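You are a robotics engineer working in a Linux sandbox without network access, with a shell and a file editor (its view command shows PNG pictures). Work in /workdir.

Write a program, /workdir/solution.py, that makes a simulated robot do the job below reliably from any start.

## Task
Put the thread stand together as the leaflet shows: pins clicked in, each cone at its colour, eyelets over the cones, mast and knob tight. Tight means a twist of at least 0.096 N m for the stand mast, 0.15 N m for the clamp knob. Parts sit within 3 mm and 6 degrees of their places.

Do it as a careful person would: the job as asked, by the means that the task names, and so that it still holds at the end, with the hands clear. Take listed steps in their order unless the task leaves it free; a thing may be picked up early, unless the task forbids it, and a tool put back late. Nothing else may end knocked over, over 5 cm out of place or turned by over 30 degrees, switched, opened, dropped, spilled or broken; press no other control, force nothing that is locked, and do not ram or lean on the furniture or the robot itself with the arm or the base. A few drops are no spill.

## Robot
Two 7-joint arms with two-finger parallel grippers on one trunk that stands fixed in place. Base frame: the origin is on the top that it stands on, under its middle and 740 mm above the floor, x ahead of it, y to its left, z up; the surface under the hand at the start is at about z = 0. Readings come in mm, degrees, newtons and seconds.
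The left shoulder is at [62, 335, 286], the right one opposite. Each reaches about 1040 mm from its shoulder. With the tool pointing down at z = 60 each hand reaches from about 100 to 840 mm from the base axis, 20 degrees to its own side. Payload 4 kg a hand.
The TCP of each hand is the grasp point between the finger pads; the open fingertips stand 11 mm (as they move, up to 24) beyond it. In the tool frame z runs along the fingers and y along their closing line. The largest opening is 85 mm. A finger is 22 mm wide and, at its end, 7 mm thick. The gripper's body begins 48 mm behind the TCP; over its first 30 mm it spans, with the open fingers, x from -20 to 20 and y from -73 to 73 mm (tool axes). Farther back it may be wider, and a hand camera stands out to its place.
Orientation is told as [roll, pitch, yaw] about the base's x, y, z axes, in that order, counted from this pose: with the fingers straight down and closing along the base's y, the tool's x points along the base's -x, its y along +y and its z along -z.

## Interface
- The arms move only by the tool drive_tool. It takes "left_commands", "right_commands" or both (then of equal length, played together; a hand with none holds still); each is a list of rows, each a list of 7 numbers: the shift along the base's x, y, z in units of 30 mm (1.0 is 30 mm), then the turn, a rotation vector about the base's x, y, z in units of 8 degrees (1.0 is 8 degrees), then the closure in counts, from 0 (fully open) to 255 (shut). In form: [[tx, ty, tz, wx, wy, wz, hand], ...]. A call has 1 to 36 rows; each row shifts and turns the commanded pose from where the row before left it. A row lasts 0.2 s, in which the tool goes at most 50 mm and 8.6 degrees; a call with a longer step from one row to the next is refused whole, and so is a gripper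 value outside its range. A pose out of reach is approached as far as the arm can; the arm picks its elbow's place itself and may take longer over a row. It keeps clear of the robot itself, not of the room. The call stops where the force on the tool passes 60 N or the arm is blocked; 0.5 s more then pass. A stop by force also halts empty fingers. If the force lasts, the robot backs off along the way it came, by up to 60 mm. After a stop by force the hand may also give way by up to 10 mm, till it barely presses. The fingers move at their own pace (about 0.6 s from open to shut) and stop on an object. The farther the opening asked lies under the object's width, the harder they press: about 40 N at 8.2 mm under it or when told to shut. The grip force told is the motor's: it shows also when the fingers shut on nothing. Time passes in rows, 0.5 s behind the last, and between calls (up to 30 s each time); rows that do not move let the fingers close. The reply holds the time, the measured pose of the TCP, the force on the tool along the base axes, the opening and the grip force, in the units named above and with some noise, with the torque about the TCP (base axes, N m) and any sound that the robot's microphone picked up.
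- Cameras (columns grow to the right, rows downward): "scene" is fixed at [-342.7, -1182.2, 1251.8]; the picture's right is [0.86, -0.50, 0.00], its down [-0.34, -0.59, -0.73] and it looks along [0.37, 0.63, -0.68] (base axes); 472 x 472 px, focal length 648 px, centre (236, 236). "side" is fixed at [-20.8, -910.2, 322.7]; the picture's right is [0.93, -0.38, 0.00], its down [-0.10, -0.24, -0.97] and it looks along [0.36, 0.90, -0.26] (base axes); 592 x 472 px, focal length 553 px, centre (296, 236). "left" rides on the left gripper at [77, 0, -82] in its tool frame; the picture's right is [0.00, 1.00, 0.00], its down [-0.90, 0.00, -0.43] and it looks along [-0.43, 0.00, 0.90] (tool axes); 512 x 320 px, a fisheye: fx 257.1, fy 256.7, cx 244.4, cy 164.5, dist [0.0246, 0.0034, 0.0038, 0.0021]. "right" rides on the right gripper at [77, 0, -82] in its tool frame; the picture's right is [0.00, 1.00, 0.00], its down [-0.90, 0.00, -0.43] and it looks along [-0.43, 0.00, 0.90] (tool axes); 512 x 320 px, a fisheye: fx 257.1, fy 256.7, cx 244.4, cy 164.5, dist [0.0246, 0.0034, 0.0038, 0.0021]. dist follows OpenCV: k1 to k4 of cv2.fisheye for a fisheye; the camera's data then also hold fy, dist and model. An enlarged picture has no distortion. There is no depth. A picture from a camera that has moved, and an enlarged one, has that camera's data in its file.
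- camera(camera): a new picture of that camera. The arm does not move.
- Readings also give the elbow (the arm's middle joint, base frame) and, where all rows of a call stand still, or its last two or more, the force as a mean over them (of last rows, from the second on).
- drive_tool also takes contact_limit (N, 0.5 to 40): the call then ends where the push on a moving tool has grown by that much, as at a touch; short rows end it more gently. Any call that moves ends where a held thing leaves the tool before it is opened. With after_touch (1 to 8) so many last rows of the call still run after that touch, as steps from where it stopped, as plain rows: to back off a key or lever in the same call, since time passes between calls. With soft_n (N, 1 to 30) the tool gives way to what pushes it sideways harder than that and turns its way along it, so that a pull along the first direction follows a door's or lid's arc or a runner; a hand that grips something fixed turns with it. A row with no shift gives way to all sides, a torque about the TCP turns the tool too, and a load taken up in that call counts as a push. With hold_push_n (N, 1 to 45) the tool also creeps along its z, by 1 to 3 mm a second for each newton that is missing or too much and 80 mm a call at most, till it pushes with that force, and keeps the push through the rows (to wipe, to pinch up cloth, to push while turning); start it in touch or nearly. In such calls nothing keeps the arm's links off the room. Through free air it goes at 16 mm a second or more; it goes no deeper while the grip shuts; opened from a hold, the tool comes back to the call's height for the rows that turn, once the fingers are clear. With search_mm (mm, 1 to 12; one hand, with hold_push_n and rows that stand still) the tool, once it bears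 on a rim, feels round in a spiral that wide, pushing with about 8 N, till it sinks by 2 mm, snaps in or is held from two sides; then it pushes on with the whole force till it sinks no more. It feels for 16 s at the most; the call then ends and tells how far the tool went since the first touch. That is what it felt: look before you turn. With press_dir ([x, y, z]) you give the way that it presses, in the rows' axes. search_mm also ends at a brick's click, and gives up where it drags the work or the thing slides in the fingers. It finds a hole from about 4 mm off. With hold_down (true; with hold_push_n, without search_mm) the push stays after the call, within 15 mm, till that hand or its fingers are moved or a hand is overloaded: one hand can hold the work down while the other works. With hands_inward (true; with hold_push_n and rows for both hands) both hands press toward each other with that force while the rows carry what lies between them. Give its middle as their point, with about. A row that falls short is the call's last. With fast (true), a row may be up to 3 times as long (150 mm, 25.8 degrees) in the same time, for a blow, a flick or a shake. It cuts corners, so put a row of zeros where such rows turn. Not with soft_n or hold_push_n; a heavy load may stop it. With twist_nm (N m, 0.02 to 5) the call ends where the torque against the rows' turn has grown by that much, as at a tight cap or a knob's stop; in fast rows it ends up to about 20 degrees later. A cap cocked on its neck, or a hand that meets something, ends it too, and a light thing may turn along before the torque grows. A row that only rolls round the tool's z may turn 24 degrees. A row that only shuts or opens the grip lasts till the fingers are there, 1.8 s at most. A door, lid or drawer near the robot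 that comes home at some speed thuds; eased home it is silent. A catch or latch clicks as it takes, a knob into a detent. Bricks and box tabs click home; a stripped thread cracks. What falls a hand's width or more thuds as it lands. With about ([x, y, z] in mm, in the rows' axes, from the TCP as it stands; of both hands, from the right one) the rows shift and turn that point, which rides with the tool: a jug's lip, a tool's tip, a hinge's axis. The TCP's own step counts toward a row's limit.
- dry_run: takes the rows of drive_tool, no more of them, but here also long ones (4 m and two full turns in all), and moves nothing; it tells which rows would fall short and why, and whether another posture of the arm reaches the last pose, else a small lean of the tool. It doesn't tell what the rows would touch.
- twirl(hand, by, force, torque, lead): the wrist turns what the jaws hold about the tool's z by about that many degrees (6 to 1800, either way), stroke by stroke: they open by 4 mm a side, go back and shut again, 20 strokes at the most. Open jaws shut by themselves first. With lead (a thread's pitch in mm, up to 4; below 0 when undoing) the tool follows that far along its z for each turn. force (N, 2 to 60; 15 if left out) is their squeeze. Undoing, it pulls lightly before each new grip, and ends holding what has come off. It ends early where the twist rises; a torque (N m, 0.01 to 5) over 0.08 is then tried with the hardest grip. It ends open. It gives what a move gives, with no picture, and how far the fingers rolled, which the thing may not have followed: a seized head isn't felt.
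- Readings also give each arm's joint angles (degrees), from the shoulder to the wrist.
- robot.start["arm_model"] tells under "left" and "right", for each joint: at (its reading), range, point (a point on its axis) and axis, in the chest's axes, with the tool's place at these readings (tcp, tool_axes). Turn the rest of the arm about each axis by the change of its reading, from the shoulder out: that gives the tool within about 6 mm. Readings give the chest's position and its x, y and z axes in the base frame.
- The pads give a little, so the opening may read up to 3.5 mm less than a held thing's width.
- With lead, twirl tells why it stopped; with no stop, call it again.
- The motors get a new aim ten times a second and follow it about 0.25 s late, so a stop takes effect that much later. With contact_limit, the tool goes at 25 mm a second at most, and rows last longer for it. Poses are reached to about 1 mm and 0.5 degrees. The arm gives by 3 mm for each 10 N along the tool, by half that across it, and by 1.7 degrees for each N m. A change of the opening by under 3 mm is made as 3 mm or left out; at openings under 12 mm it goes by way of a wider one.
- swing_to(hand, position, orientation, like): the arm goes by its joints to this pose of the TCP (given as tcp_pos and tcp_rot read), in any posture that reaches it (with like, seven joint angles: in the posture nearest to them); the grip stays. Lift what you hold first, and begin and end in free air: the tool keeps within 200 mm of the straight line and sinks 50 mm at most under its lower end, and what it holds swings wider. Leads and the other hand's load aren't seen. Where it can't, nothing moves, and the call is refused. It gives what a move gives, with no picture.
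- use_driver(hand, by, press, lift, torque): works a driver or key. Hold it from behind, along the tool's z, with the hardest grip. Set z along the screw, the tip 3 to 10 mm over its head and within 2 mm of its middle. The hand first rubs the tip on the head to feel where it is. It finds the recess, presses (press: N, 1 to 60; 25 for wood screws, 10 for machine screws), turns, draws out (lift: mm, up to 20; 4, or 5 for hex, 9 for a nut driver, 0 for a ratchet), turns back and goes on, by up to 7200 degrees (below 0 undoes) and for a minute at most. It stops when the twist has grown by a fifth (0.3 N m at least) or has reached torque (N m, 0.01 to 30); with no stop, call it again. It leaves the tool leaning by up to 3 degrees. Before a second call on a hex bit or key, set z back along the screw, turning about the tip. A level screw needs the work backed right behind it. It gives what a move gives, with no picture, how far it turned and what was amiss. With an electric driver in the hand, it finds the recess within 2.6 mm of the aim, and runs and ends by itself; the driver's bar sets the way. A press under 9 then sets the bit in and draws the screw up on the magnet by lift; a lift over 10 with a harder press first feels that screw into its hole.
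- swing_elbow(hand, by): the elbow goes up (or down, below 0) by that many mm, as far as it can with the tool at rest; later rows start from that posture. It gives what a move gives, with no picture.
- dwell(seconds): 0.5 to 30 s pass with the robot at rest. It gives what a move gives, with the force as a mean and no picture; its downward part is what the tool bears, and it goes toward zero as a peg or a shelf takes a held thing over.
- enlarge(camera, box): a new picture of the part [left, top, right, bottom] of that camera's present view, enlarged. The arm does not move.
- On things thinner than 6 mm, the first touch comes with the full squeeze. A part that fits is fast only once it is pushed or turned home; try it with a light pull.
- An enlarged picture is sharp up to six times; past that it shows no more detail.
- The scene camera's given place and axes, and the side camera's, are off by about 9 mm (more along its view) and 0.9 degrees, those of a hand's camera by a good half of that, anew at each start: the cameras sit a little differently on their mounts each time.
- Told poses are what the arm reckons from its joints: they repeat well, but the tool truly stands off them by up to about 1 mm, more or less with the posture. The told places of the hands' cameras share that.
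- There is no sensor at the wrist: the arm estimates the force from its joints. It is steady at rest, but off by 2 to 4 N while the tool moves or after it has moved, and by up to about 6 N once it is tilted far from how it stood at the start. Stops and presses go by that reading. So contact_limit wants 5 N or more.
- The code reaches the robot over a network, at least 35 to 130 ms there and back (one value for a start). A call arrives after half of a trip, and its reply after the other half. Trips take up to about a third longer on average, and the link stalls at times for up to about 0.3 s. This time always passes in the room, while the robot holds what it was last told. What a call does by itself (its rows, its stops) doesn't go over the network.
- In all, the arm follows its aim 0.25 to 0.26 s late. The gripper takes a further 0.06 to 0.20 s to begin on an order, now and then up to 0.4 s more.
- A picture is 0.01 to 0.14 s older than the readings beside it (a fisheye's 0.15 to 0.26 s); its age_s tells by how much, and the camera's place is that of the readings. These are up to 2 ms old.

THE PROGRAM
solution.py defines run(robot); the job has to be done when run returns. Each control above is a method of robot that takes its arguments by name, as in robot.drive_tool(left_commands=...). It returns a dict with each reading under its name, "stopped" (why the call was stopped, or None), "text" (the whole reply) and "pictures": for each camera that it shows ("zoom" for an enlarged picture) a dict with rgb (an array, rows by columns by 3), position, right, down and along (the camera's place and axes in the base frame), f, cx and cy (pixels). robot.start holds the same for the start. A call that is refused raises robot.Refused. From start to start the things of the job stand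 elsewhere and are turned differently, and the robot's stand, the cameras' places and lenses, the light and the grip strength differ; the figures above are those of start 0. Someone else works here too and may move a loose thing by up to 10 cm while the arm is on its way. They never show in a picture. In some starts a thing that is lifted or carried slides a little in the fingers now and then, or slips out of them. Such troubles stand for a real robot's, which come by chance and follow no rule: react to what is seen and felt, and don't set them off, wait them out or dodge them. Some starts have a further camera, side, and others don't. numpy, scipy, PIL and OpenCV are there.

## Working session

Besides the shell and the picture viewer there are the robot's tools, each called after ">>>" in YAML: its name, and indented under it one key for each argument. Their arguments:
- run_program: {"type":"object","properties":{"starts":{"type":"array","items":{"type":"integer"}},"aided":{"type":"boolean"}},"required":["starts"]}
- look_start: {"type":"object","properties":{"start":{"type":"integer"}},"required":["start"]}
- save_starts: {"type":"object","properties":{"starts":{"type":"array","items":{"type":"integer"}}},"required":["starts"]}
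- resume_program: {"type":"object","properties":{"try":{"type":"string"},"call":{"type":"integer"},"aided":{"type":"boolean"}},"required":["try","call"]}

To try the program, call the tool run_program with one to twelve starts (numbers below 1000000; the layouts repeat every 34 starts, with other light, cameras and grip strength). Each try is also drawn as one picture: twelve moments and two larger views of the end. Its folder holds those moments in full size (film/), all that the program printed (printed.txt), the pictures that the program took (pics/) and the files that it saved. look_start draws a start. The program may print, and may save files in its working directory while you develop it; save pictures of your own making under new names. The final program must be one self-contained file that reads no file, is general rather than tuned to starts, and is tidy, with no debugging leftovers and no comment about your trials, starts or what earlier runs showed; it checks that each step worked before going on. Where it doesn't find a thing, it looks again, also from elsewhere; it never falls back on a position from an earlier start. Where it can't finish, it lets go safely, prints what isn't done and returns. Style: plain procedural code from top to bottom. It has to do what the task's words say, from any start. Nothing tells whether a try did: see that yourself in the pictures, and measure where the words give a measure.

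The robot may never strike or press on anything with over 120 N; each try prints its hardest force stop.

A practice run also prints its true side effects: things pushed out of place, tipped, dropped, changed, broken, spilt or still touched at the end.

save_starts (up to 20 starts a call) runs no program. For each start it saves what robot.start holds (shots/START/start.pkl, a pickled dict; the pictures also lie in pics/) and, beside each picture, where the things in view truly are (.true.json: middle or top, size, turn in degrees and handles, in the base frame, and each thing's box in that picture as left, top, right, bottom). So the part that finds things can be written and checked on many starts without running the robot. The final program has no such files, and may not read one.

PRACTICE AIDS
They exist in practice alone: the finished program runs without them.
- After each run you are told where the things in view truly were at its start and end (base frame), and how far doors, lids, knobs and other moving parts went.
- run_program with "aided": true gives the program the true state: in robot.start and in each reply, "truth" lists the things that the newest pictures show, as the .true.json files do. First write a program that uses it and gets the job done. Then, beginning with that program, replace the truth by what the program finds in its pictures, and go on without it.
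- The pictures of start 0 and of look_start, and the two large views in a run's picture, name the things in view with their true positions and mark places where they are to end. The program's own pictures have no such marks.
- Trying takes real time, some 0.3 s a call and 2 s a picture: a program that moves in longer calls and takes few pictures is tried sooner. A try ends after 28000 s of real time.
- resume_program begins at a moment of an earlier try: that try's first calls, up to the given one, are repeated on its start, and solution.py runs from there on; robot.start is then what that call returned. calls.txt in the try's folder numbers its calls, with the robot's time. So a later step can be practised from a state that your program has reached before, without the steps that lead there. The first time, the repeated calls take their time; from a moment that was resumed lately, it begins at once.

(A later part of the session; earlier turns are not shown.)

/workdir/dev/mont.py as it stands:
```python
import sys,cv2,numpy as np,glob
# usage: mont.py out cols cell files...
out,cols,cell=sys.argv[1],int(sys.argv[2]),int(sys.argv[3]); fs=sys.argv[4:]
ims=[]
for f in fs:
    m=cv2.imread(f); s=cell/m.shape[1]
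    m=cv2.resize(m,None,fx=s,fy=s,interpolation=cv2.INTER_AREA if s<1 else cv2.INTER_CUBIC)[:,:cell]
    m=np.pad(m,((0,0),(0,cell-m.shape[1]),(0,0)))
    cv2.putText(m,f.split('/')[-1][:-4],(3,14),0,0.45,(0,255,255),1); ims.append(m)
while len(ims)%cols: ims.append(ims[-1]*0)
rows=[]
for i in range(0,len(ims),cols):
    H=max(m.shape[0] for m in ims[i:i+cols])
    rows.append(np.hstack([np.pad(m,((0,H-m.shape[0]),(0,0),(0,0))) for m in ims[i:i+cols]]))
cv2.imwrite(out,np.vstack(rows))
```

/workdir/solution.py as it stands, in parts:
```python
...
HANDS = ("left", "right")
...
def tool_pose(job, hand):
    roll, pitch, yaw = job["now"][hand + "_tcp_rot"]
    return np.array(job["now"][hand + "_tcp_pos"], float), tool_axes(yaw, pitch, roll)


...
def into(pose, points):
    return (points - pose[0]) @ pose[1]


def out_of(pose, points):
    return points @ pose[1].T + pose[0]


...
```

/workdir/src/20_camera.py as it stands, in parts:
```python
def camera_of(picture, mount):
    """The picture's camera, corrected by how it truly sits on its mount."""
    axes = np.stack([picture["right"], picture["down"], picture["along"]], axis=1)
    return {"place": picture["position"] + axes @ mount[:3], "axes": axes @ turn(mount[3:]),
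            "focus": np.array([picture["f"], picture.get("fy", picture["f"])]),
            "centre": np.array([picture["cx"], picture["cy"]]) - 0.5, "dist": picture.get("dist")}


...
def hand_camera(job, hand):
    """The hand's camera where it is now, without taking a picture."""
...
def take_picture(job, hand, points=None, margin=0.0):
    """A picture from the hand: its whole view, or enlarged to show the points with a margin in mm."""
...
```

```bash
cd /workdir && ls && wc -l src/*.py dev/*.py
```

```text
dev
pics
runs
shots
solution.py
src
start0
tmp
   12 src/00_head.py
   89 src/10_motion.py
   44 src/20_camera.py
  177 src/30_fit.py
   41 src/35_shapes.py
   45 dev/cal1.py
   25 dev/cal2.py
   23 dev/d0.py
   20 dev/e1.py
   23 dev/e2.py
   25 dev/e3.py
   36 dev/e4.py
   34 dev/e5.py
   29 dev/e6.py
   40 dev/e7.py
   36 dev/g0.py
   21 dev/g1.py
   25 dev/g2.py
   24 dev/harness0.py
   34 dev/harness1.py
   58 dev/lib0.py
   39 dev/lib1.py
   15 dev/mont.py
  915 total
```

```bash
cd /workdir && cat src/*.py
```

```text
import math

import cv2
import numpy as np
from scipy.optimize import least_squares
from scipy.spatial.transform import Rotation

HANDS = ("left", "right")
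DOWN = np.diag([-1.0, 1.0, -1.0])
UP = np.array([0.0, 0.0, 1.0])


def unit(v):
    return v / np.linalg.norm(v, axis=-1, keepdims=True)


def wrap(angle):
    return (angle + 180.0) % 360.0 - 180.0


def heading(v):
    return math.degrees(math.atan2(v[1], v[0]))


def turn(vector):
    """Rotation matrix of a rotation vector given in degrees."""
    return cv2.Rodrigues(np.radians(np.asarray(vector, float)))[0]


def tool_axes(yaw, pitch=0.0, roll=0.0):
    return turn([0, 0, yaw]) @ turn([0, pitch, 0]) @ turn([roll, 0, 0]) @ DOWN


def tool_angles(axes):
    return Rotation.from_matrix(axes @ DOWN).as_euler("xyz", degrees=True)[::-1]


def call(job, control, **arguments):
    reply = getattr(job["robot"], control)(**arguments)
    if "left_tcp_pos" in reply:
        job["now"] = reply
    return reply


def tool_pose(job, hand):
    roll, pitch, yaw = job["now"][hand + "_tcp_rot"]
    return np.array(job["now"][hand + "_tcp_pos"], float), tool_axes(yaw, pitch, roll)


def aimed_pose(job, hand):
    """Where the next rows start from: the last pose asked for, unless the tool has left it."""
    place, axes = tool_pose(job, hand)
    aim = job["aim"][hand]
    if aim is None or np.linalg.norm(aim[0] - place) > 1.5 or np.linalg.norm(aim[1] - axes) > 0.02:
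        return place, axes
    return aim


def drive(job, hand, poses, still=0, step=40.0, **options):
    """Lead the tool through the poses in straight pieces, then stand for some rows."""
    place, axes = aimed_pose(job, hand)
    rows = []
    for next_place, next_axes in poses:
        shift = next_place - place
        twist = Rotation.from_matrix(next_axes @ axes.T).as_rotvec(degrees=True)
        count = max(1, math.ceil(max(np.linalg.norm(shift) / step, np.linalg.norm(twist) / 8.0)))
        rows += [[*(shift / 30.0 / count).tolist(), *(twist / 8.0 / count).tolist(), job["closure"][hand]]] * count
        place, axes = next_place, next_axes
    rows += [[0.0] * 6 + [job["closure"][hand]]] * still
    for first in range(0, len(rows), 36):
        reply = call(job, "drive_tool", **{hand + "_commands": rows[first:first + 36]}, **options)
        if reply["stopped"]:
            break
    job["aim"][hand] = None if reply["stopped"] or "hold_push_n" in options else (place, axes)
    return reply


def set_opening(job, hand, width):
    job["closure"][hand] = float(np.interp(width, [0.0, 25.2, 85.2], [255.0, 180.0, 0.0]))
    return drive(job, hand, [], still=3)


def polar(job, hand, place, axes):
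    """A tool pose as seen from the arm's column: bearing, radius, height, wrist twist, pitch, roll."""
    away = place - job["shoulder"][hand]
    yaw, pitch, roll = tool_angles(axes)
    return np.array([heading(away), math.hypot(*away[:2]), place[2], wrap(yaw - heading(away) - 180.0), pitch, roll])


def from_polar(job, hand, bearing, radius, height, twist, pitch, roll):
    x, y = job["shoulder"][hand][:2] + radius * turn([0, 0, bearing])[:2, 0]
    return np.array([x, y, height]), tool_axes(bearing + 180.0 + twist, pitch, roll)


def arc(job, hand, start, end):
    """Poses round the arm's column from one pose to another, never through the wrist's end stop."""
    a, b = polar(job, hand, *start), polar(job, hand, *end)
    span = np.abs(b - a)
    count = math.ceil(max(np.linalg.norm([span[0] * max(a[1], b[1]) / 57.3, span[1], span[2]]) / 38.0,
                          (abs(b[0] + b[3] - a[0] - a[3]) + span[4] + span[5]) / 7.8, 1.0))
    return [from_polar(job, hand, *(a + (b - a) * k / count)) for k in range(1, count + 1)]


def camera_of(picture, mount):
    """The picture's camera, corrected by how it truly sits on its mount."""
    axes = np.stack([picture["right"], picture["down"], picture["along"]], axis=1)
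    return {"place": picture["position"] + axes @ mount[:3], "axes": axes @ turn(mount[3:]),
            "focus": np.array([picture["f"], picture.get("fy", picture["f"])]),
            "centre": np.array([picture["cx"], picture["cy"]]) - 0.5, "dist": picture.get("dist")}


def project(camera, points):
    seen = (points - camera["place"]) @ camera["axes"]
    if camera["dist"] is None:
        scale = 1.0 / np.maximum(seen[..., 2], 1e-6)
    else:
        aside = np.maximum(np.hypot(seen[..., 0], seen[..., 1]), 1e-9)
        angle = np.minimum(np.arctan2(aside, seen[..., 2]), 1.6)
        scale = angle * np.polyval([*camera["dist"][::-1], 1.0], angle ** 2) / aside
    return seen[..., :2] * scale[..., None] * camera["focus"] + camera["centre"]


def hand_camera(job, hand):
    """The hand's camera where it is now, without taking a picture."""
    start = job["robot"].start
    roll, pitch, yaw = start[hand + "_tcp_rot"]
    place, axes = tool_pose(job, hand)
    moved = axes @ tool_axes(yaw, pitch, roll).T
    camera = camera_of(start["pictures"][hand], job["mount"][hand])
    return dict(camera, place=place + moved @ (camera["place"] - start[hand + "_tcp_pos"]), axes=moved @ camera["axes"])


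def take_picture(job, hand, points=None, margin=0.0):
    """A picture from the hand: its whole view, or enlarged to show the points with a margin in mm."""
    if points is None:
        picture = call(job, "camera", camera=hand)["pictures"][hand]
    else:
        camera = hand_camera(job, hand)
        points = np.atleast_2d(points)
        pixels = project(camera, points)
        reach = margin * camera["focus"][0] / np.linalg.norm(points - camera["place"], axis=1)[:, None]
        low = np.clip((pixels - reach).min(axis=0), [30, 0], [420, 280])
        high = np.clip((pixels + reach).max(axis=0), low + 40, [460, 320])
        picture = call(job, "enlarge", camera=hand, box=[int(v) for v in (*low, *high)])["pictures"]["zoom"]
    return dict(picture, hand=hand, tool=tool_pose(job, hand), opening=job["now"][hand + "_opening"])


def into(pose, points):
    return (points - pose[0]) @ pose[1]


def out_of(pose, points):
    return points @ pose[1].T + pose[0]


def circle(centre, radius, count=48, start=0.0, span=360.0):
    """Points and tangents of a level circle or arc."""
    angle = np.radians(start + span * (np.arange(count) + 0.5) / count)
    outward = np.stack([np.cos(angle), np.sin(angle), 0 * angle], axis=1)
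    return np.hstack([np.asarray(centre, float) + radius * outward, np.cross(UP, outward)])


def line(start, end, spacing):
    start, end = np.array(start, float), np.array(end, float)
    count = max(1, round(np.linalg.norm(end - start) / spacing))
    points = start + (end - start) * (np.arange(count)[:, None] + 0.5) / count
    return np.hstack([points, np.tile(unit(end - start), (count, 1))])


def hidden_by_part(profile, points, eye, margin):
    """Which points (in the part's frame) lie behind a turned part as seen from the eye."""
    radii, heights = np.array(profile, float).T
    levels = np.linspace(heights[0] + 0.2, heights[-1] - 0.2, 50)
    rays = eye - points
    share = (levels - points[:, 2:]) / np.where(np.abs(rays[:, 2:]) < 1e-6, 1e-6, rays[:, 2:])
    aside = np.linalg.norm(points[:, None, :2] + share[..., None] * rays[:, None, :2], axis=2)
    return ((share > 0) & (share < 1) & (aside < np.interp(levels, heights, radii) + margin)).any(axis=1)


def hidden_by_box(low, high, points, eye):
    rays = np.where(np.abs(eye - points) < 1e-6, 1e-6, eye - points)
    a, b = (np.array(low) - points) / rays, (np.array(high) - points) / rays
    return np.maximum(np.minimum(a, b).max(axis=1), 0.0) < np.minimum(np.maximum(a, b).min(axis=1), 1.0)


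def fingertip(opening):
    """How far the fingertips stand beyond the TCP at an opening."""
    return math.sqrt(57.5 ** 2 - (opening / 2.0 - 5.5) ** 2) - 33.0


def hidden_by_fingers(picture, points, eye):
    half, tip = picture["opening"] / 2.0, fingertip(min(picture["opening"], 85.0))
    points, eye = into(picture["tool"], points), into(picture["tool"], eye)
    hidden = np.zeros(len(points), bool)
    for side in ([1, 1, 1], [1, -1, 1]):
        hidden |= hidden_by_box([-12.5, half - 0.8, tip - 40], [12.5, half + 14, tip + 1.5], points * side, eye * side)
        hidden |= hidden_by_box([-21, half + 2, -80], [21, 75, tip - 36], points * side, eye * side)
    return hidden


def turned_outline(shape, eye):
    """Edges that a turned part shows to an eye, both in the part's frame: its silhouette and its rings."""
    profile = np.array([(0.0, shape["profile"][0][1]), *shape["profile"], (0.0, shape["profile"][-1][1])], float)
    steps = np.diff(profile, axis=0)
    normals = unit(np.stack([steps[:, 1], -steps[:, 0]], axis=1))
    limit = (normals[:, 0] * profile[:-1, 0] + normals[:, 1] * (profile[:-1, 1] - eye[2]))
    lean = normals[:, 0] * math.hypot(eye[0], eye[1])
    edges = [circle([0, 0, z], r) for r, z in shape["rings"]]
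    for k in range(1, len(steps)):
        if tuple(profile[k]) not in shape["rings"]:
            ring = circle([0, 0, profile[k, 1]], profile[k, 0], 64)
            toward = np.cos(np.arctan2(ring[:, 1], ring[:, 0]) - math.atan2(eye[1], eye[0]))
            edges.append(ring[(lean[k - 1] * toward > limit[k - 1]) != (lean[k] * toward > limit[k])])
        if abs(limit[k]) < abs(lean[k]):
            for side in (-1, 1):
                outward = turn([0, 0, heading(eye) + side * math.degrees(math.acos(limit[k] / lean[k]))])[:, 0]
                edges.append(line(*[r * outward + z * UP for r, z in profile[k:k + 2]], 2.0))
    edges = np.vstack(edges)
    return edges[~hidden_by_part(shape["profile"], edges[:, :3], eye, -0.25)]


def visible_edges(picture, camera, shape, pose, screens):
    """The shape's edges (in its own frame) that show in the picture; screens are other turned parts."""
    edges = shape["edges"] if "edges" in shape else turned_outline(shape, into(pose, camera["place"]))
    points = out_of(pose, edges[:, :3])
    pixels = project(camera, points)
    keep = (pixels > 6).all(axis=1) & (pixels < np.array(picture["rgb"].shape[1::-1]) - 7).all(axis=1)
    keep &= ~hidden_by_fingers(picture, points, camera["place"])
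    for other, where in screens:
        keep &= ~hidden_by_part(other["profile"], into(where, points), into(where, camera["place"]), 1.5)
    return edges[keep]


def edge_pixels(camera, edges, pose):
    pixels = project(camera, out_of(pose, edges[:, :3]))
    along = unit(project(camera, out_of(pose, edges[:, :3] + 0.1 * edges[:, 3:])) - pixels + 1e-9)
    return pixels, along[:, ::-1] * [1, -1]


def sample(image, pixels):
    flat = pixels.reshape(-1, pixels.shape[-2], 2).astype(np.float32)
    values = [cv2.remap(image, flat[k:k + 30000], None, cv2.INTER_LINEAR, borderMode=cv2.BORDER_REPLICATE)
              for k in range(0, len(flat), 30000)]
    return np.concatenate(values).reshape(pixels.shape[:-1] + image.shape[2:])


def slopes(picture, blur):
    """Slopes of brightness and two colour differences along the picture's axes, relative to the brightness."""
    rgb = cv2.GaussianBlur(picture["rgb"].astype(np.float32), (0, 0), blur)
    mixed = rgb @ np.float32([[0.33, -1.0, -0.5], [0.34, 0.0, 1.0], [0.33, 1.0, -0.5]])
    level = cv2.GaussianBlur(mixed[..., 0], (0, 0), 25.0)[..., None] + 15.0
    return [cv2.Sobel(mixed, cv2.CV_32F, dx, 1 - dx) * (blur / 3.2) / level for dx in (1, 0)]


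def contrast(slope, pixels, normals):
    """Size of the step across the normals at the pixels."""
    return np.linalg.norm(sample(slope[0], pixels) * normals[..., :1] + sample(slope[1], pixels) * normals[..., 1:], axis=-1)


def nearest_edges(slope, pixels, normals, reach):
    """Offset along each normal to the best edge within reach, and that edge's contrast."""
    offsets = np.linspace(-reach, reach, int(4 * reach) + 1)
    across = pixels[:, None] + offsets[:, None] * normals[:, None]
    strength = np.mean([contrast(slope, across + k * normals[:, None, ::-1] * [1, -1], normals[:, None])
                        for k in (-1.5, 0.0, 1.5)], axis=0)
    peak = (strength[:, 1:-1] >= strength[:, :-2]) & (strength[:, 1:-1] >= strength[:, 2:])
    best = 1 + (np.sqrt(strength[:, 1:-1]) * peak * np.exp(-(offsets[1:-1] / reach) ** 2)).argmax(axis=1)
    before, at, after = (strength[np.arange(len(best)), best + k] for k in (-1, 0, 1))
    fine = np.clip(0.5 * (before - after) / np.minimum(before - 2 * at + after, -1e-9), -0.5, 0.5)
    return offsets[best] + fine * (offsets[1] - offsets[0]), at * peak.any(axis=1)


def nudged(pose, change):
    """The pose shifted by change[:3] and turned about its origin by change[3:]."""
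    return pose[0] + change[:3], turn(change[3:]) @ pose[1]


def search_pose(job, pictures, shape, pose, freedoms, grids, screens=()):
    """The pose on a grid of changes along the freedoms at which the shape's edges show best."""
    changes = np.stack(np.meshgrid(*grids), axis=-1).reshape(-1, len(grids)) @ freedoms
    turns = Rotation.from_rotvec(changes[:, 3:], degrees=True).as_matrix()
    score = np.zeros(len(changes))
    for picture in pictures:
        camera = camera_of(picture, job["mount"][picture["hand"]])
        edges = visible_edges(picture, camera, shape, pose, screens)
        edges = edges[::1 + len(edges) // 250]
        if len(edges) < 8:
            continue
        scale = camera["focus"][0] / np.linalg.norm(pose[0] - camera["place"])
        slope = slopes(picture, max(1.0, 0.4 * scale * (grids[0][1] - grids[0][0])))
        points = (edges[:, :3] @ pose[1].T) @ turns.transpose(0, 2, 1) + (pose[0] + changes[:, None, :3])
        strength = contrast(slope, project(camera, points), edge_pixels(camera, edges, pose)[1])
        score += np.tanh(strength / 0.15).sum(axis=1)
    return nudged(pose, changes[score.argmax()])


def refine_pose(job, pictures, shape, pose, freedoms, screens=(), reach=2.0):
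    """Fit the shape's edges to the pictures. Gives the pose and the share of the edges that were met."""
    views = [(p, camera_of(p, job["mount"][p["hand"]]), slopes(p, 1.0)) for p in pictures]
    share = 0.0
    for narrowing in (1.0, 0.7, 0.5, 0.35, 0.25, 0.25):
        rows, misses, weights, met = [], [], [], []
        for picture, camera, slope in views:
            edges = visible_edges(picture, camera, shape, pose, screens)
            if len(edges) < 8:
                continue
            pixels, normals = edge_pixels(camera, edges, pose)
            scale = camera["focus"][0] / np.linalg.norm(pose[0] - camera["place"])
            window = max(2.5, reach * narrowing * scale)
            offset, strength = nearest_edges(slope, pixels, normals, window)
            moved = [project(camera, out_of(nudged(pose, 0.1 * way), edges[:, :3])) - pixels for way in freedoms]
            rows.append(10.0 * (np.array(moved) * normals).sum(axis=2).T)
            misses.append(offset)
            weights.append(np.tanh(strength / 0.1) ** 2 / (1.0 + (offset / (0.4 * window)) ** 2))
            met.append((np.abs(offset) < max(1.2, 0.3 * scale)) & (strength > 0.04))
        if not rows:
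            return pose, 0.0
        rows, misses, weights = np.vstack(rows), np.concatenate(misses), np.concatenate(weights)
        weighted = rows.T * weights
        step = np.linalg.solve(weighted @ rows + 0.5 * np.eye(len(freedoms)), weighted @ misses)
        pose, share = nudged(pose, step @ freedoms), float(np.concatenate(met).mean())
    return pose, share


def base_edges():
    edges = [line([-152, y, 20], [152, y, 20], 5) for y in (-44, 72)]
    edges += [line([x, -31, 20], [x, 59, 20], 4) for x in (-165, 165)]
    edges += [circle([x, y, 20], 13, 6, start, 90)
              for x, y, start in ((152, 59, 0), (-152, 59, 90), (-152, -31, 180), (152, -31, 270))]
    for x in SEATS:
        edges += [circle([x, 0, 20], 4.5, 32), line([x - 15, -33, 20], [x + 15, -33, 20], 2)]
        edges += [line([x + side, -34, 20], [x + side, -43, 20], 1.5) for side in (-16, 16)]
    return np.vstack(edges)


def bar_edges():
    """The guide bar's top edges, about the hub's axis."""
    edges = [circle([0, 0, 9.7], 3.4, 32), circle([0, 0, 9.7], 13, 40, -55, 290)]
    for side in (-1, 1):
        edges += [line([7 * side, -36, 9.7], [7 * side, -13, 9.7], 2),
                  line([9 * side, -37.7, 9.7], [128 * side, -37.7, 9.7], 5),
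                  line([0, -47.8, 9.7], [28 * side, -47.8, 9.7], 4),
                  line([52 * side, -47.8, 9.7], [108 * side, -47.8, 9.7], 5)]
    for x in SEATS:
        edges += [circle([x, -56, 8], 8.5, 28, 120, 300), circle([x, -56, 8], 3.5, 20)]
    return np.vstack(edges)


SEATS = (-120.0, -40.0, 40.0, 120.0)
SHAPES = {
    "base": {"edges": base_edges()},
    "bar": {"edges": bar_edges()},
    "stud": {"profile": [(4, 0), (4, 13), (3, 14)], "rings": []},
    "pin": {"profile": [(3, 0), (4, 1), (4, 99), (3, 100)], "rings": [(3, 100)]},
    "pad": {"profile": [(28.9, 0), (28.9, 8), (27.9, 9)], "rings": [(4.5, 9)]},
    "insert": {"profile": [(17, 0), (17, 12), (12.5, 40), (9, 44)], "rings": [(4.5, 44)]},
    "cone": {"profile": [(27, 0), (27.3, 8), (20.4, 92), (12.4, 98.5), (11.8, 108)], "rings": [(11.8, 108), (7.4, 108)]},
    "mast": {"profile": [(8, 0), (8, 160), (8.35, 160.1), (8.35, 196), (8, 196.1), (8, 200), (3, 200.1), (3, 221), (2.3, 222)],
             "rings": [(8.35, 160.1), (8.35, 196), (8, 200)]},
    "knob": {"profile": [(13, 0), (13, 16.5)], "rings": []},
}
ON_TABLE = np.eye(6)[[0, 1]]
TURNING_ON_TABLE = np.eye(6)[[0, 1, 5]]
```

```bash
cd /workdir && cat dev/harness0.py dev/harness1.py dev/e7.py
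```

```text
import sys,pickle,time
A=np.array
def mkjob(robot):
    sys.stdout=open('log.txt','w',buffering=1)
    st=robot.start
    return dict(robot=robot,now=st,aim={h:None for h in HANDS},closure={h:0.0 for h in HANDS},mount={h:np.zeros(6) for h in HANDS},
        shoulder={h:A([*st['arm_model'][h]['point'][0][:2],st['arm_model'][h]['point'][1][2]])+st['chest position'] for h in HANDS})
def show(job,h,tag=''):
    r=job['now']; extra=[l for l in r['text'].split('\n') if not l.startswith(('left_','right_','chest','t:','left joints','right joints'))]
    print(tag,'t',r['t'],r[h+'_tcp_pos'],r[h+'_tcp_rot'],'F',r[h+'_force'],'Mz',r[h+'_moment'][2],'op',r[h+'_opening'],r[h+'_gripper_force'],'q',[int(x) for x in r[h+'_joint angles']],r['stopped'] or '',extra or '')
def go(job,h,p,R,still=2):
    return drive(job,h,arc(job,h,aimed_pose(job,h),(A(p,float),R)),still=still)
def tr(job,name): return [t for t in job['robot'].start['truth'] if t['name']==name]
def untwist(job):
    for h in HANDS:
        p,R=tool_pose(job,h); drive(job,h,[(A([p[0],p[1],430.]),R)])
    for h in HANDS:
        p,R=tool_pose(job,h); q7=job['now'][h+'_joint angles'][6]; sg=np.sign(job['robot'].start['arm_model'][h]['axis'][6][2])
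        drive(job,h,[(p,turn([0,0,-sg*q7*k/4])@R) for k in (1,2,3)]); show(job,h,'untw')
        try: call(job,'swing_elbow',hand=h,by=300); show(job,h,'elb')
        except job['robot'].Refused as e: print('refused',e)
        go(job,h,*from_polar(job,h,0,300,480,0,0,0)); show(job,h,'park')
def mk2(robot):
    job=mkjob(robot); job['mount']={'left':A([-3.065,0.146,-20.737,0.498,0.255,0.127]),'right':A([-1.049,0.29,-4.728,-0.599,0.089,-0.215])}
    for h in HANDS: job['closure'][h]=float(np.interp(robot.start[h+'_opening'],[0,25.2,85.2],[255,180,0]))
    np.set_printoptions(suppress=True,precision=2,linewidth=200)
    return job
N=[0]
def dump(job,pic,shape,pose,tag,screens=()):
    cam=camera_of(pic,job['mount'][pic['hand']]); e=visible_edges(pic,cam,shape,pose,screens); im=pic['rgb'].copy()
    for u,v in project(cam,out_of(pose,e[:,:3])): cv2.circle(im,(int(round(u*8)),int(round(v*8))),6,(0,255,0),-1,cv2.LINE_AA,3)
    N[0]+=1; cv2.imwrite(f'o{N[0]:03d}_{tag}.jpg',im[...,::-1])
def up(x,y,z=0,yaw=0): return (A([x,y,z],float),turn([0,0,yaw]))
def find(job,h,kind,pose,rng=4,screens=(),zs=None,shape=None):
    sh=shape or SHAPES[kind]
    if 'profile' in sh:
        P=A(sh['profile'],float); pts=out_of(pose,A([[0,0,z] for z in (zs or (P[0,1],P[-1,1]))])); m=P[:,0].max()+rng+8
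    else: pts=out_of(pose,sh['edges'][:,:3]); m=15
    pic=take_picture(job,h,pts,m); fr=ON_TABLE if 'profile' in sh else TURNING_ON_TABLE
    g=np.linspace(-rng,rng,21); p2=search_pose(job,[pic],sh,pose,fr,[g,g]+([np.linspace(-2,2,9)] if len(fr)==3 else []),screens)
    p2,s=refine_pose(job,[pic],sh,p2,fr,screens,1.0); print('find',kind,p2[0],round(heading(p2[1][:,0]),2),'d',p2[0]-pose[0],'share',round(s,2)); dump(job,pic,sh,p2,kind,screens)
    return p2
def inhand(job,h,kind,rel,free=(0,2,4)):
    sh=SHAPES[kind]; T=tool_pose(job,h); pose=(out_of(T,rel[0]),T[1]@rel[1])
    if 'profile' in sh: P=A(sh['profile'],float); pts=out_of(pose,A([[0,0,0],[0,0,P[-1,1]]])); m=P[:,0].max()+8
    else: pts=out_of(pose,sh['edges'][:,:3]); m=15
    pic=take_picture(job,h,pts,m); T=pic['tool']; x,y,z=T[1].T; o=np.zeros(3)
    fr=A([np.r_[x,o],np.r_[y,o],np.r_[z,o],np.r_[np.cross(x,pose[0]-T[0])*np.pi/180,x],np.r_[np.cross(y,pose[0]-T[0])*np.pi/180,y]])
    p2,s=refine_pose(job,[pic],sh,pose,fr,(),1.5); r2=(into(T,p2[0]),T[1].T@p2[1])
    print('inhand',kind,'prior',rel[0],rel[1][:,2],'fit',r2[0],'tilt',np.degrees(r2[1][:2,2]),'share',round(s,2)); dump(job,pic,sh,p2,'held_'+kind)
    return r2
def lin(job,h,p=None,dz=0,still=0,R=None,**k):
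    a=aimed_pose(job,h); p=a[0]+[0,0,dz] if p is None else A(p,float)
    r=drive(job,h,[(p,a[1] if R is None else R)],still=still,**k); return r
def relative(job,h,pose):
    T=tool_pose(job,h); return (into(T,pose[0]),T[1].T@pose[1])
def run(robot):
    job=mk2(robot); h='right'; base=up(320.96,80.31,0,-90)
    lin(job,h,dz=30); go(job,h,[354,-183,95],tool_axes(200)); set_opening(job,h,76)
    pad=find(job,h,'pad',up(354,-183),4)
    lin(job,h,pad[0]+[0,0,20.8]); show(job,h,'at pad'); set_opening(job,h,0); show(job,h,'closed'); rel=relative(job,h,pad)
    lin(job,h,dz=30,step=10); show(job,h,'lift'); r2=inhand(job,h,'pad',rel); lin(job,h,dz=130)
    hole=out_of(base,A([120,0,20.]))
    go(job,h,hole+[0,0,190],tool_axes(230))
    pinp=up(hole[0],hole[1],5)
    base=find(job,h,'base',base,3,screens=[(SHAPES['pin'],pinp),(SHAPES['pad'],(out_of(tool_pose(job,h),r2[0]),np.eye(3)))]); hole=out_of(base,A([120,0,20.]))
    r2=inhand(job,h,'pad',r2); R=aimed_pose(job,h)[1]
    lin(job,h,hole+[0,0,89]-R@r2[0],still=2); show(job,h,'above')
    lin(job,h,dz=-18,step=2,contact_limit=6); show(job,h,'down')
    lin(job,h,[*aimed_pose(job,h)[0][:2],62],step=5,contact_limit=8); show(job,h,'down2')
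    set_opening(job,h,70); show(job,h,'rel'); lin(job,h,dz=100,still=2)
    p=take_picture(job,h,hole,45); ps=search_pose(job,[p],SHAPES['pad'],up(hole[0],hole[1],20),np.eye(6)[[2]],[np.arange(-4,30,0.3)]); print('pad z',ps[0]); dump(job,p,SHAPES['pad'],ps,'seated')
    go(job,h,[300,-250,300],tool_axes(200)); go(job,h,*from_polar(job,h,0,300,450,0,0,0))
    h='left'; go(job,h,[280,294,300],tool_axes(100)); go(job,h,[280,294,140],tool_axes(100)); set_opening(job,h,55)
    ins=find(job,h,'insert',up(280,295),4)
    lin(job,h,ins[0]+[0,0,27]); show(job,h,'at ins'); set_opening(job,h,0); show(job,h,'closed'); rel=relative(job,h,ins)
    lin(job,h,dz=30,step=10); show(job,h,'lift'); r2=inhand(job,h,'insert',rel); lin(job,h,dz=130)
    go(job,h,hole+[0,0,190],tool_axes(90))
    sc=[(SHAPES['pin'],pinp),(SHAPES['pad'],up(hole[0],hole[1],20))]
    base=find(job,h,'base',base,3,screens=sc+[(SHAPES['insert'],(out_of(tool_pose(job,h),r2[0]),np.eye(3)))]); hole=out_of(base,A([120,0,20.]))
    r2=inhand(job,h,'insert',r2); R=aimed_pose(job,h)[1]
    lin(job,h,hole+[0,0,89]-R@r2[0],still=2); show(job,h,'above')
    lin(job,h,dz=-18,step=2,contact_limit=6); show(job,h,'down')
    lin(job,h,[*aimed_pose(job,h)[0][:2],60],step=5,contact_limit=8); show(job,h,'down2')
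    set_opening(job,h,50); show(job,h,'rel'); lin(job,h,dz=120,still=2)
    p=take_picture(job,h,hole+[0,0,30],45); ps=search_pose(job,[p],SHAPES['insert'],up(hole[0],hole[1],29),np.eye(6)[[2]],[np.arange(-4,30,0.3)]); print('ins z',ps[0]); dump(job,p,SHAPES['insert'],ps,'seated')
    go(job,h,[476,302,200],tool_axes(90)); set_opening(job,h,66)
    cone=find(job,h,'cone',up(476,303),4)
    lin(job,h,cone[0]+[0,0,98]); show(job,h,'at cone'); set_opening(job,h,0); show(job,h,'closed'); rel=relative(job,h,cone)
    lin(job,h,dz=30,step=10); show(job,h,'lift'); r2=inhand(job,h,'cone',rel); lin(job,h,dz=110)
    go(job,h,hole+[0,0,220],tool_axes(90)); r2=inhand(job,h,'cone',r2); R=aimed_pose(job,h)[1]; take_picture(job,h)
    lin(job,h,hole+[0,0,89]-R@r2[0],still=2); show(job,h,'above')
    lin(job,h,dz=-90,step=4,contact_limit=8); show(job,h,'down'); print('cone z',out_of(tool_pose(job,h),r2[0]))
    set_opening(job,h,60); show(job,h,'rel'); lin(job,h,dz=90,still=2)
    p=take_picture(job,h,hole+[0,0,60],65); ps=search_pose(job,[p],SHAPES['cone'],up(hole[0],hole[1],29),np.eye(6)[[2]],[np.arange(-4,30,0.3)]); print('cone z',ps[0]); dump(job,p,SHAPES['cone'],ps,'seated')
    go(job,h,*from_polar(job,h,10,300,450,0,0,0))
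```

```bash
cd /workdir && python - <<'E'
s=open('src/20_camera.py').read()
old=s[s.index('def hand_camera'):s.index('def take_picture')]
new='''def hand_camera(job, hand, pose=None):
    """The hand's camera with the tool at a pose, or where it is now, without taking a picture."""
    pose = pose or tool_pose(job, hand)
    picture = job["lens"][hand]
    camera = camera_of(picture, job["mount"][hand])
    return dict(camera, place=out_of(pose, into(picture["tool"], camera["place"])),
                axes=pose[1] @ picture["tool"][1].T @ camera["axes"])


'''
open('src/20_camera.py','w').write(s.replace(old,new))
s=open('dev/harness1.py').read()
s=s.replace("    np.set_printoptions","    job['lens']={h:take_picture(job,h) for h in HANDS}\n    np.set_printoptions")
open('dev/harness1.py','w').write(s)
E
cat src/*.py dev/harness0.py dev/harness1.py dev/e7.py > solution.py; ls runs; tail -3 runs/009_start2/calls.txt
```

```text
003_start0
004_start2
005_start0
006_start2
007_start2
008_start2
009_start2
010_start2
46 80.5 s drive_tool
47 82.0 s drive_tool
48 82.1 s enlarge
```

>>> resume_program:
  try: "009_start2"
  call: 48
  aided: true

```text
start 2: the program ran to its end; ended at 164 s after 57 calls; force stops 0; side effects: none; picture: runs/011_start2/film.png
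truly, at the start (base frame, mm): stand base middle [335.0, 80.0, 17.0], turned -90.0 degrees; felt pad middle [290.0, -293.0, 5.0], turned -124.0 degrees; cone insert middle [204.0, 188.0, 22.0], turned -39.0 degrees; thread cone middle [366.0, 535.0, 54.0], turned 103.0 degrees; felt pad middle [625.0, -297.0, 5.0], turned 156.0 degrees; cone insert middle [154.0, 277.0, 22.0], turned 62.0 degrees; thread cone middle [366.0, 306.0, 54.0], turned 84.0 degrees; felt pad middle [354.0, -183.0, 5.0], turned -168.0 degrees; cone insert middle [196.0, 123.0, 22.0], turned -46.0 degrees; thread cone middle [163.0, 434.0, 54.0], turned -14.0 degrees; felt pad middle [285.0, -439.0, 5.0], turned -68.0 degrees; cone insert middle [280.0, 294.0, 22.0], turned 51.0 degrees; thread cone middle [476.0, 302.0, 54.0], turned 166.0 degrees; guide bar middle [470.0, 108.0, 5.0], turned -87.0 degrees; spool pin middle [495.0, -110.0, 56.0], turned 0.0 degrees; spool pin middle [495.0, -155.0, 56.0], turned 0.0 degrees
truly, at the end (base frame, mm): stand base middle [335.0, 80.0, 17.0], turned -90.0 degrees; felt pad middle [290.0, -293.0, 5.0], turned -124.0 degrees; cone insert middle [204.0, 188.0, 22.0], turned -39.0 degrees; thread cone middle [366.0, 535.0, 54.0], turned 103.0 degrees; felt pad middle [625.0, -297.0, 5.0], turned 156.0 degrees; cone insert middle [154.0, 277.0, 22.0], turned 62.0 degrees; thread cone middle [367.0, 306.0, 54.0], turned 84.0 degrees; felt pad middle [364.0, -58.0, 25.0], turned -87.0 degrees; cone insert middle [196.0, 123.0, 22.0], turned -46.0 degrees; thread cone middle [163.0, 434.0, 54.0], turned -14.0 degrees; felt pad middle [285.0, -439.0, 5.0], turned -68.0 degrees; cone insert middle [292.0, 379.0, 22.0], turned 51.0 degrees; thread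 cone middle [314.0, -38.0, 81.0], turned 167.0 degrees; guide bar middle [470.0, 108.0, 5.0], turned -87.0 degrees; spool pin middle [320.0, -40.0, 55.0], turned -40.0 degrees; spool pin middle [495.0, -155.0, 56.0], turned 0.0 degrees
```

```bash
cd /workdir && cat runs/011_start2/log.txt; ls runs/011_start2; python dev/mont.py tmp/m.png 5 300 runs/011_start2/o*.jpg
```

```text
find pad [ 354.09 -182.4     0.  ] 0.0 d [0.09 0.6  0.  ] share 0.93
at pad t 87.8 [354.1, -183.0, 20.6] [0.0, 0.0, -159.7] F [-1.2, 0.0, 0.5] Mz -0.02 op 76.0 0.0 q [21, 35, -6, 128, 12, 16, -18]  
closed t 89.3 [354.2, -182.7, 22.7] [0.0, 0.2, -159.8] F [-1.6, -0.3, 7.0] Mz -0.07 op 42.8 23.6 q [21, 34, -6, 128, 12, 16, -18]  
lift t 90.7 [354.3, -182.3, 50.8] [0.0, 0.2, -159.8] F [-0.7, 0.0, -0.7] Mz -0.03 op 42.4 22.9 q [20, 30, -8, 127, 10, 22, -17]  
inhand pad prior [-0.08 -0.32 22.7 ] [ 0.  0. -1.] fit [-1.5   0.54 25.69] tilt [ 0.74 -1.57] share 0.33
find base [321.01  80.27   0.  ] -90.03 d [ 0.05 -0.04  0.  ] share 0.99
inhand pad prior [-1.5   0.54 25.69] [ 0.01 -0.03 -1.  ] fit [-1.35  0.29 25.28] tilt [ 1.15 -0.82] share 0.44
above t 95.9 [321.5, -39.1, 133.4] [0.0, -0.1, -130.2] F [-0.9, 0.7, 1.4] Mz 0.16 op 42.4 23.3 q [32, 26, -21, 111, 12, 45, -10]  
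down t 97.8 [321.6, -38.6, 127.4] [0.0, -0.1, -130.2] F [-0.3, 1.0, 1.4] Mz 0.01 op 42.4 23.1 q [32, 26, -20, 111, 13, 44, -11] stopped in row 6 (right hand): the force on the tool changed by as much as was asked; the commanded pose now lies on the row's line, as far along as the tool got ["stopped in row 6 (right hand): the force on the tool changed by as much as was asked; the commanded pose now lies on the row's line, as far along as the tool got"]
down2 t 98.8 [321.7, -38.4, 127.4] [0.0, -0.1, -130.2] F [-0.1, 0.4, 0.5] Mz -0.02 op 42.4 22.4 q [32, 26, -20, 111, 13, 44, -11] stopped in row 3 (right hand): the force on the tool changed by as much as was asked; the commanded pose now lies on the row's line, as far along as the tool got ["stopped in row 3 (right hand): the force on the tool changed by as much as was asked; the commanded pose now lies on the row's line, as far along as the tool got"]
rel t 100.4 [321.7, -38.4, 127.3] [0.0, -0.1, -130.2] F [0.0, 0.5, 0.2] Mz -0.04 op 69.5 0.0 q [32, 26, -20, 111, 13, 44, -11]  
pad z [320.94 -39.73  28.6 ]
find insert [280.65 295.75   0.  ] 0.0 d [0.65 0.75 0.  ] share 1.0
at ins t 119.4 [282.4, 295.4, 36.7] [0.1, 0.0, 99.9] F [-0.6, -0.8, -1.1] Mz -0.11 op 55.2 0.0 q [-39, 68, -86, 145, 80, 70, -23]  ['left hand out of reach, approached as far as the arm can: row 3 (row 3: joint 4 at its end (1 is at the shoulder); short by 10.0 mm and 0.0 degrees)']
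closed t 121.2 [282.5, 295.4, 36.7] [0.0, -0.1, 99.9] F [-0.3, -0.8, -1.2] Mz -0.09 op 0.0 22.1 q [-39, 68, -85, 145, 80, 70, -23]  
lift t 122.3 [281.8, 295.8, 67.5] [0.0, -0.1, 100.0] F [-0.5, -1.5, -1.2] Mz -0.17 op 0.0 21.9 q [-41, 63, -91, 143, 72, 70, -18]  
inhand insert prior [-0.6   1.77 36.7 ] [-0.  0. -1.] fit [-0.13  2.05 36.92] tilt [-0.31 -0.33] share 0.0
find base [320.95  81.69   0.  ] -89.63 d [-0.06  1.42  0.  ] share 0.93
inhand insert prior [-0.13  2.05 36.92] [-0.01 -0.01 -1.  ] fit [ 1.18  1.52 38.19] tilt [-1.61 -1.33] share 0.05
above t 128.8 [323.5, -37.4, 147.3] [0.0, -0.2, 90.1] F [-0.4, -1.2, 0.1] Mz -0.05 op 0.0 22.3 q [13, 57, -79, 97, 57, 77, -14]  
down t 131.2 [323.3, -37.4, 129.3] [0.1, -0.2, 90.1] F [-0.6, -0.5, -0.3] Mz -0.22 op 0.0 21.1 q [13, 58, -78, 98, 59, 75, -15]  
down2 t 132.2 [323.3, -37.8, 128.2] [0.0, -0.2, 90.1] F [-1.0, -1.3, 0.1] Mz -0.15 op 0.0 21.6 q [13, 58, -77, 98, 59, 75, -15] stopped in row 3 (left hand): the force on the tool changed by as much as was asked; the commanded pose now lies on the row's line, as far along as the tool got ["stopped in row 3 (left hand): the force on the tool changed by as much as was asked; the commanded pose now lies on the row's line, as far along as the tool got"]
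rel t 133.8 [323.3, -37.6, 128.2] [0.0, -0.1, 90.1] F [-0.9, -0.2, -1.0] Mz -0.19 op 50.4 0.0 q [13, 58, -77, 98, 59, 75, -15]  
ins z [321.73 -38.31  40.3 ]
find cone [476.38 303.98   0.  ] 0.0 d [0.38 0.98 0.  ] share 0.89
at cone t 141.4 [475.6, 304.4, 97.8] [0.3, 0.0, 90.0] F [-0.3, -0.8, -0.1] Mz -0.05 op 66.4 0.1 q [-40, 68, -87, 107, 69, 81, 24]  
closed t 142.9 [475.7, 304.6, 98.0] [0.3, 0.1, 90.0] F [-0.5, -0.7, -0.2] Mz -0.04 op 42.8 26.8 q [-40, 68, -87, 107, 69, 81, 24]  
lift t 144.1 [476.6, 305.0, 127.8] [0.3, 0.0, 90.1] F [-0.8, -1.3, -0.9] Mz -0.19 op 42.8 27.1 q [-40, 65, -89, 105, 65, 83, 26]  
inhand cone prior [ 0.45 -1.19 98.  ] [ 0.    0.01 -1.  ] fit [ 0.03 -0.85 98.52] tilt [0.22 0.43] share 0.92
inhand cone prior [ 0.03 -0.85 98.52] [ 0.    0.01 -1.  ] fit [-0.06 -1.29 98.8 ] tilt [0.25 0.45] share 0.92
above t 151.4 [320.6, -37.8, 207.9] [0.3, 0.0, 90.0] F [-0.1, -0.4, -1.2] Mz -0.09 op 42.8 26.5 q [12, 51, -82, 92, 50, 82, -9]  
down t 156.7 [319.9, -38.6, 126.3] [0.3, 0.0, 90.0] F [0.2, -0.4, -1.4] Mz -0.19 op 42.8 26.8 q [14, 57, -76, 99, 58, 73, -14] stopped in row 23 (left hand): the force on the tool changed by as much as was asked; the commanded pose now lies on the row's line, as far along as the tool got ["stopped in row 23 (left hand): the force on the tool changed by as much as was asked; the commanded pose now lies on the row's line, as far along as the tool got"]
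cone z [320.67 -38.54  27.5 ]
rel t 158.2 [320.4, -37.6, 126.2] [0.2, 0.0, 90.1] F [0.6, -0.9, -1.2] Mz -0.18 op 60.1 0.1 q [14, 57, -76, 99, 58, 73, -14]  
cone z [321.73 -38.31  30.1 ]
calls.txt
film
film.png
log.txt
o001_pad.jpg
o002_held_pad.jpg
o003_base.jpg
o004_held_pad.jpg
o005_seated.jpg
o006_insert.jpg
o007_held_insert.jpg
o008_base.jpg
o009_held_insert.jpg
o010_seated.jpg
o011_cone.jpg
o012_held_cone.jpg
o013_held_cone.jpg
o014_seated.jpg
pics
printed.txt
solution.py
```

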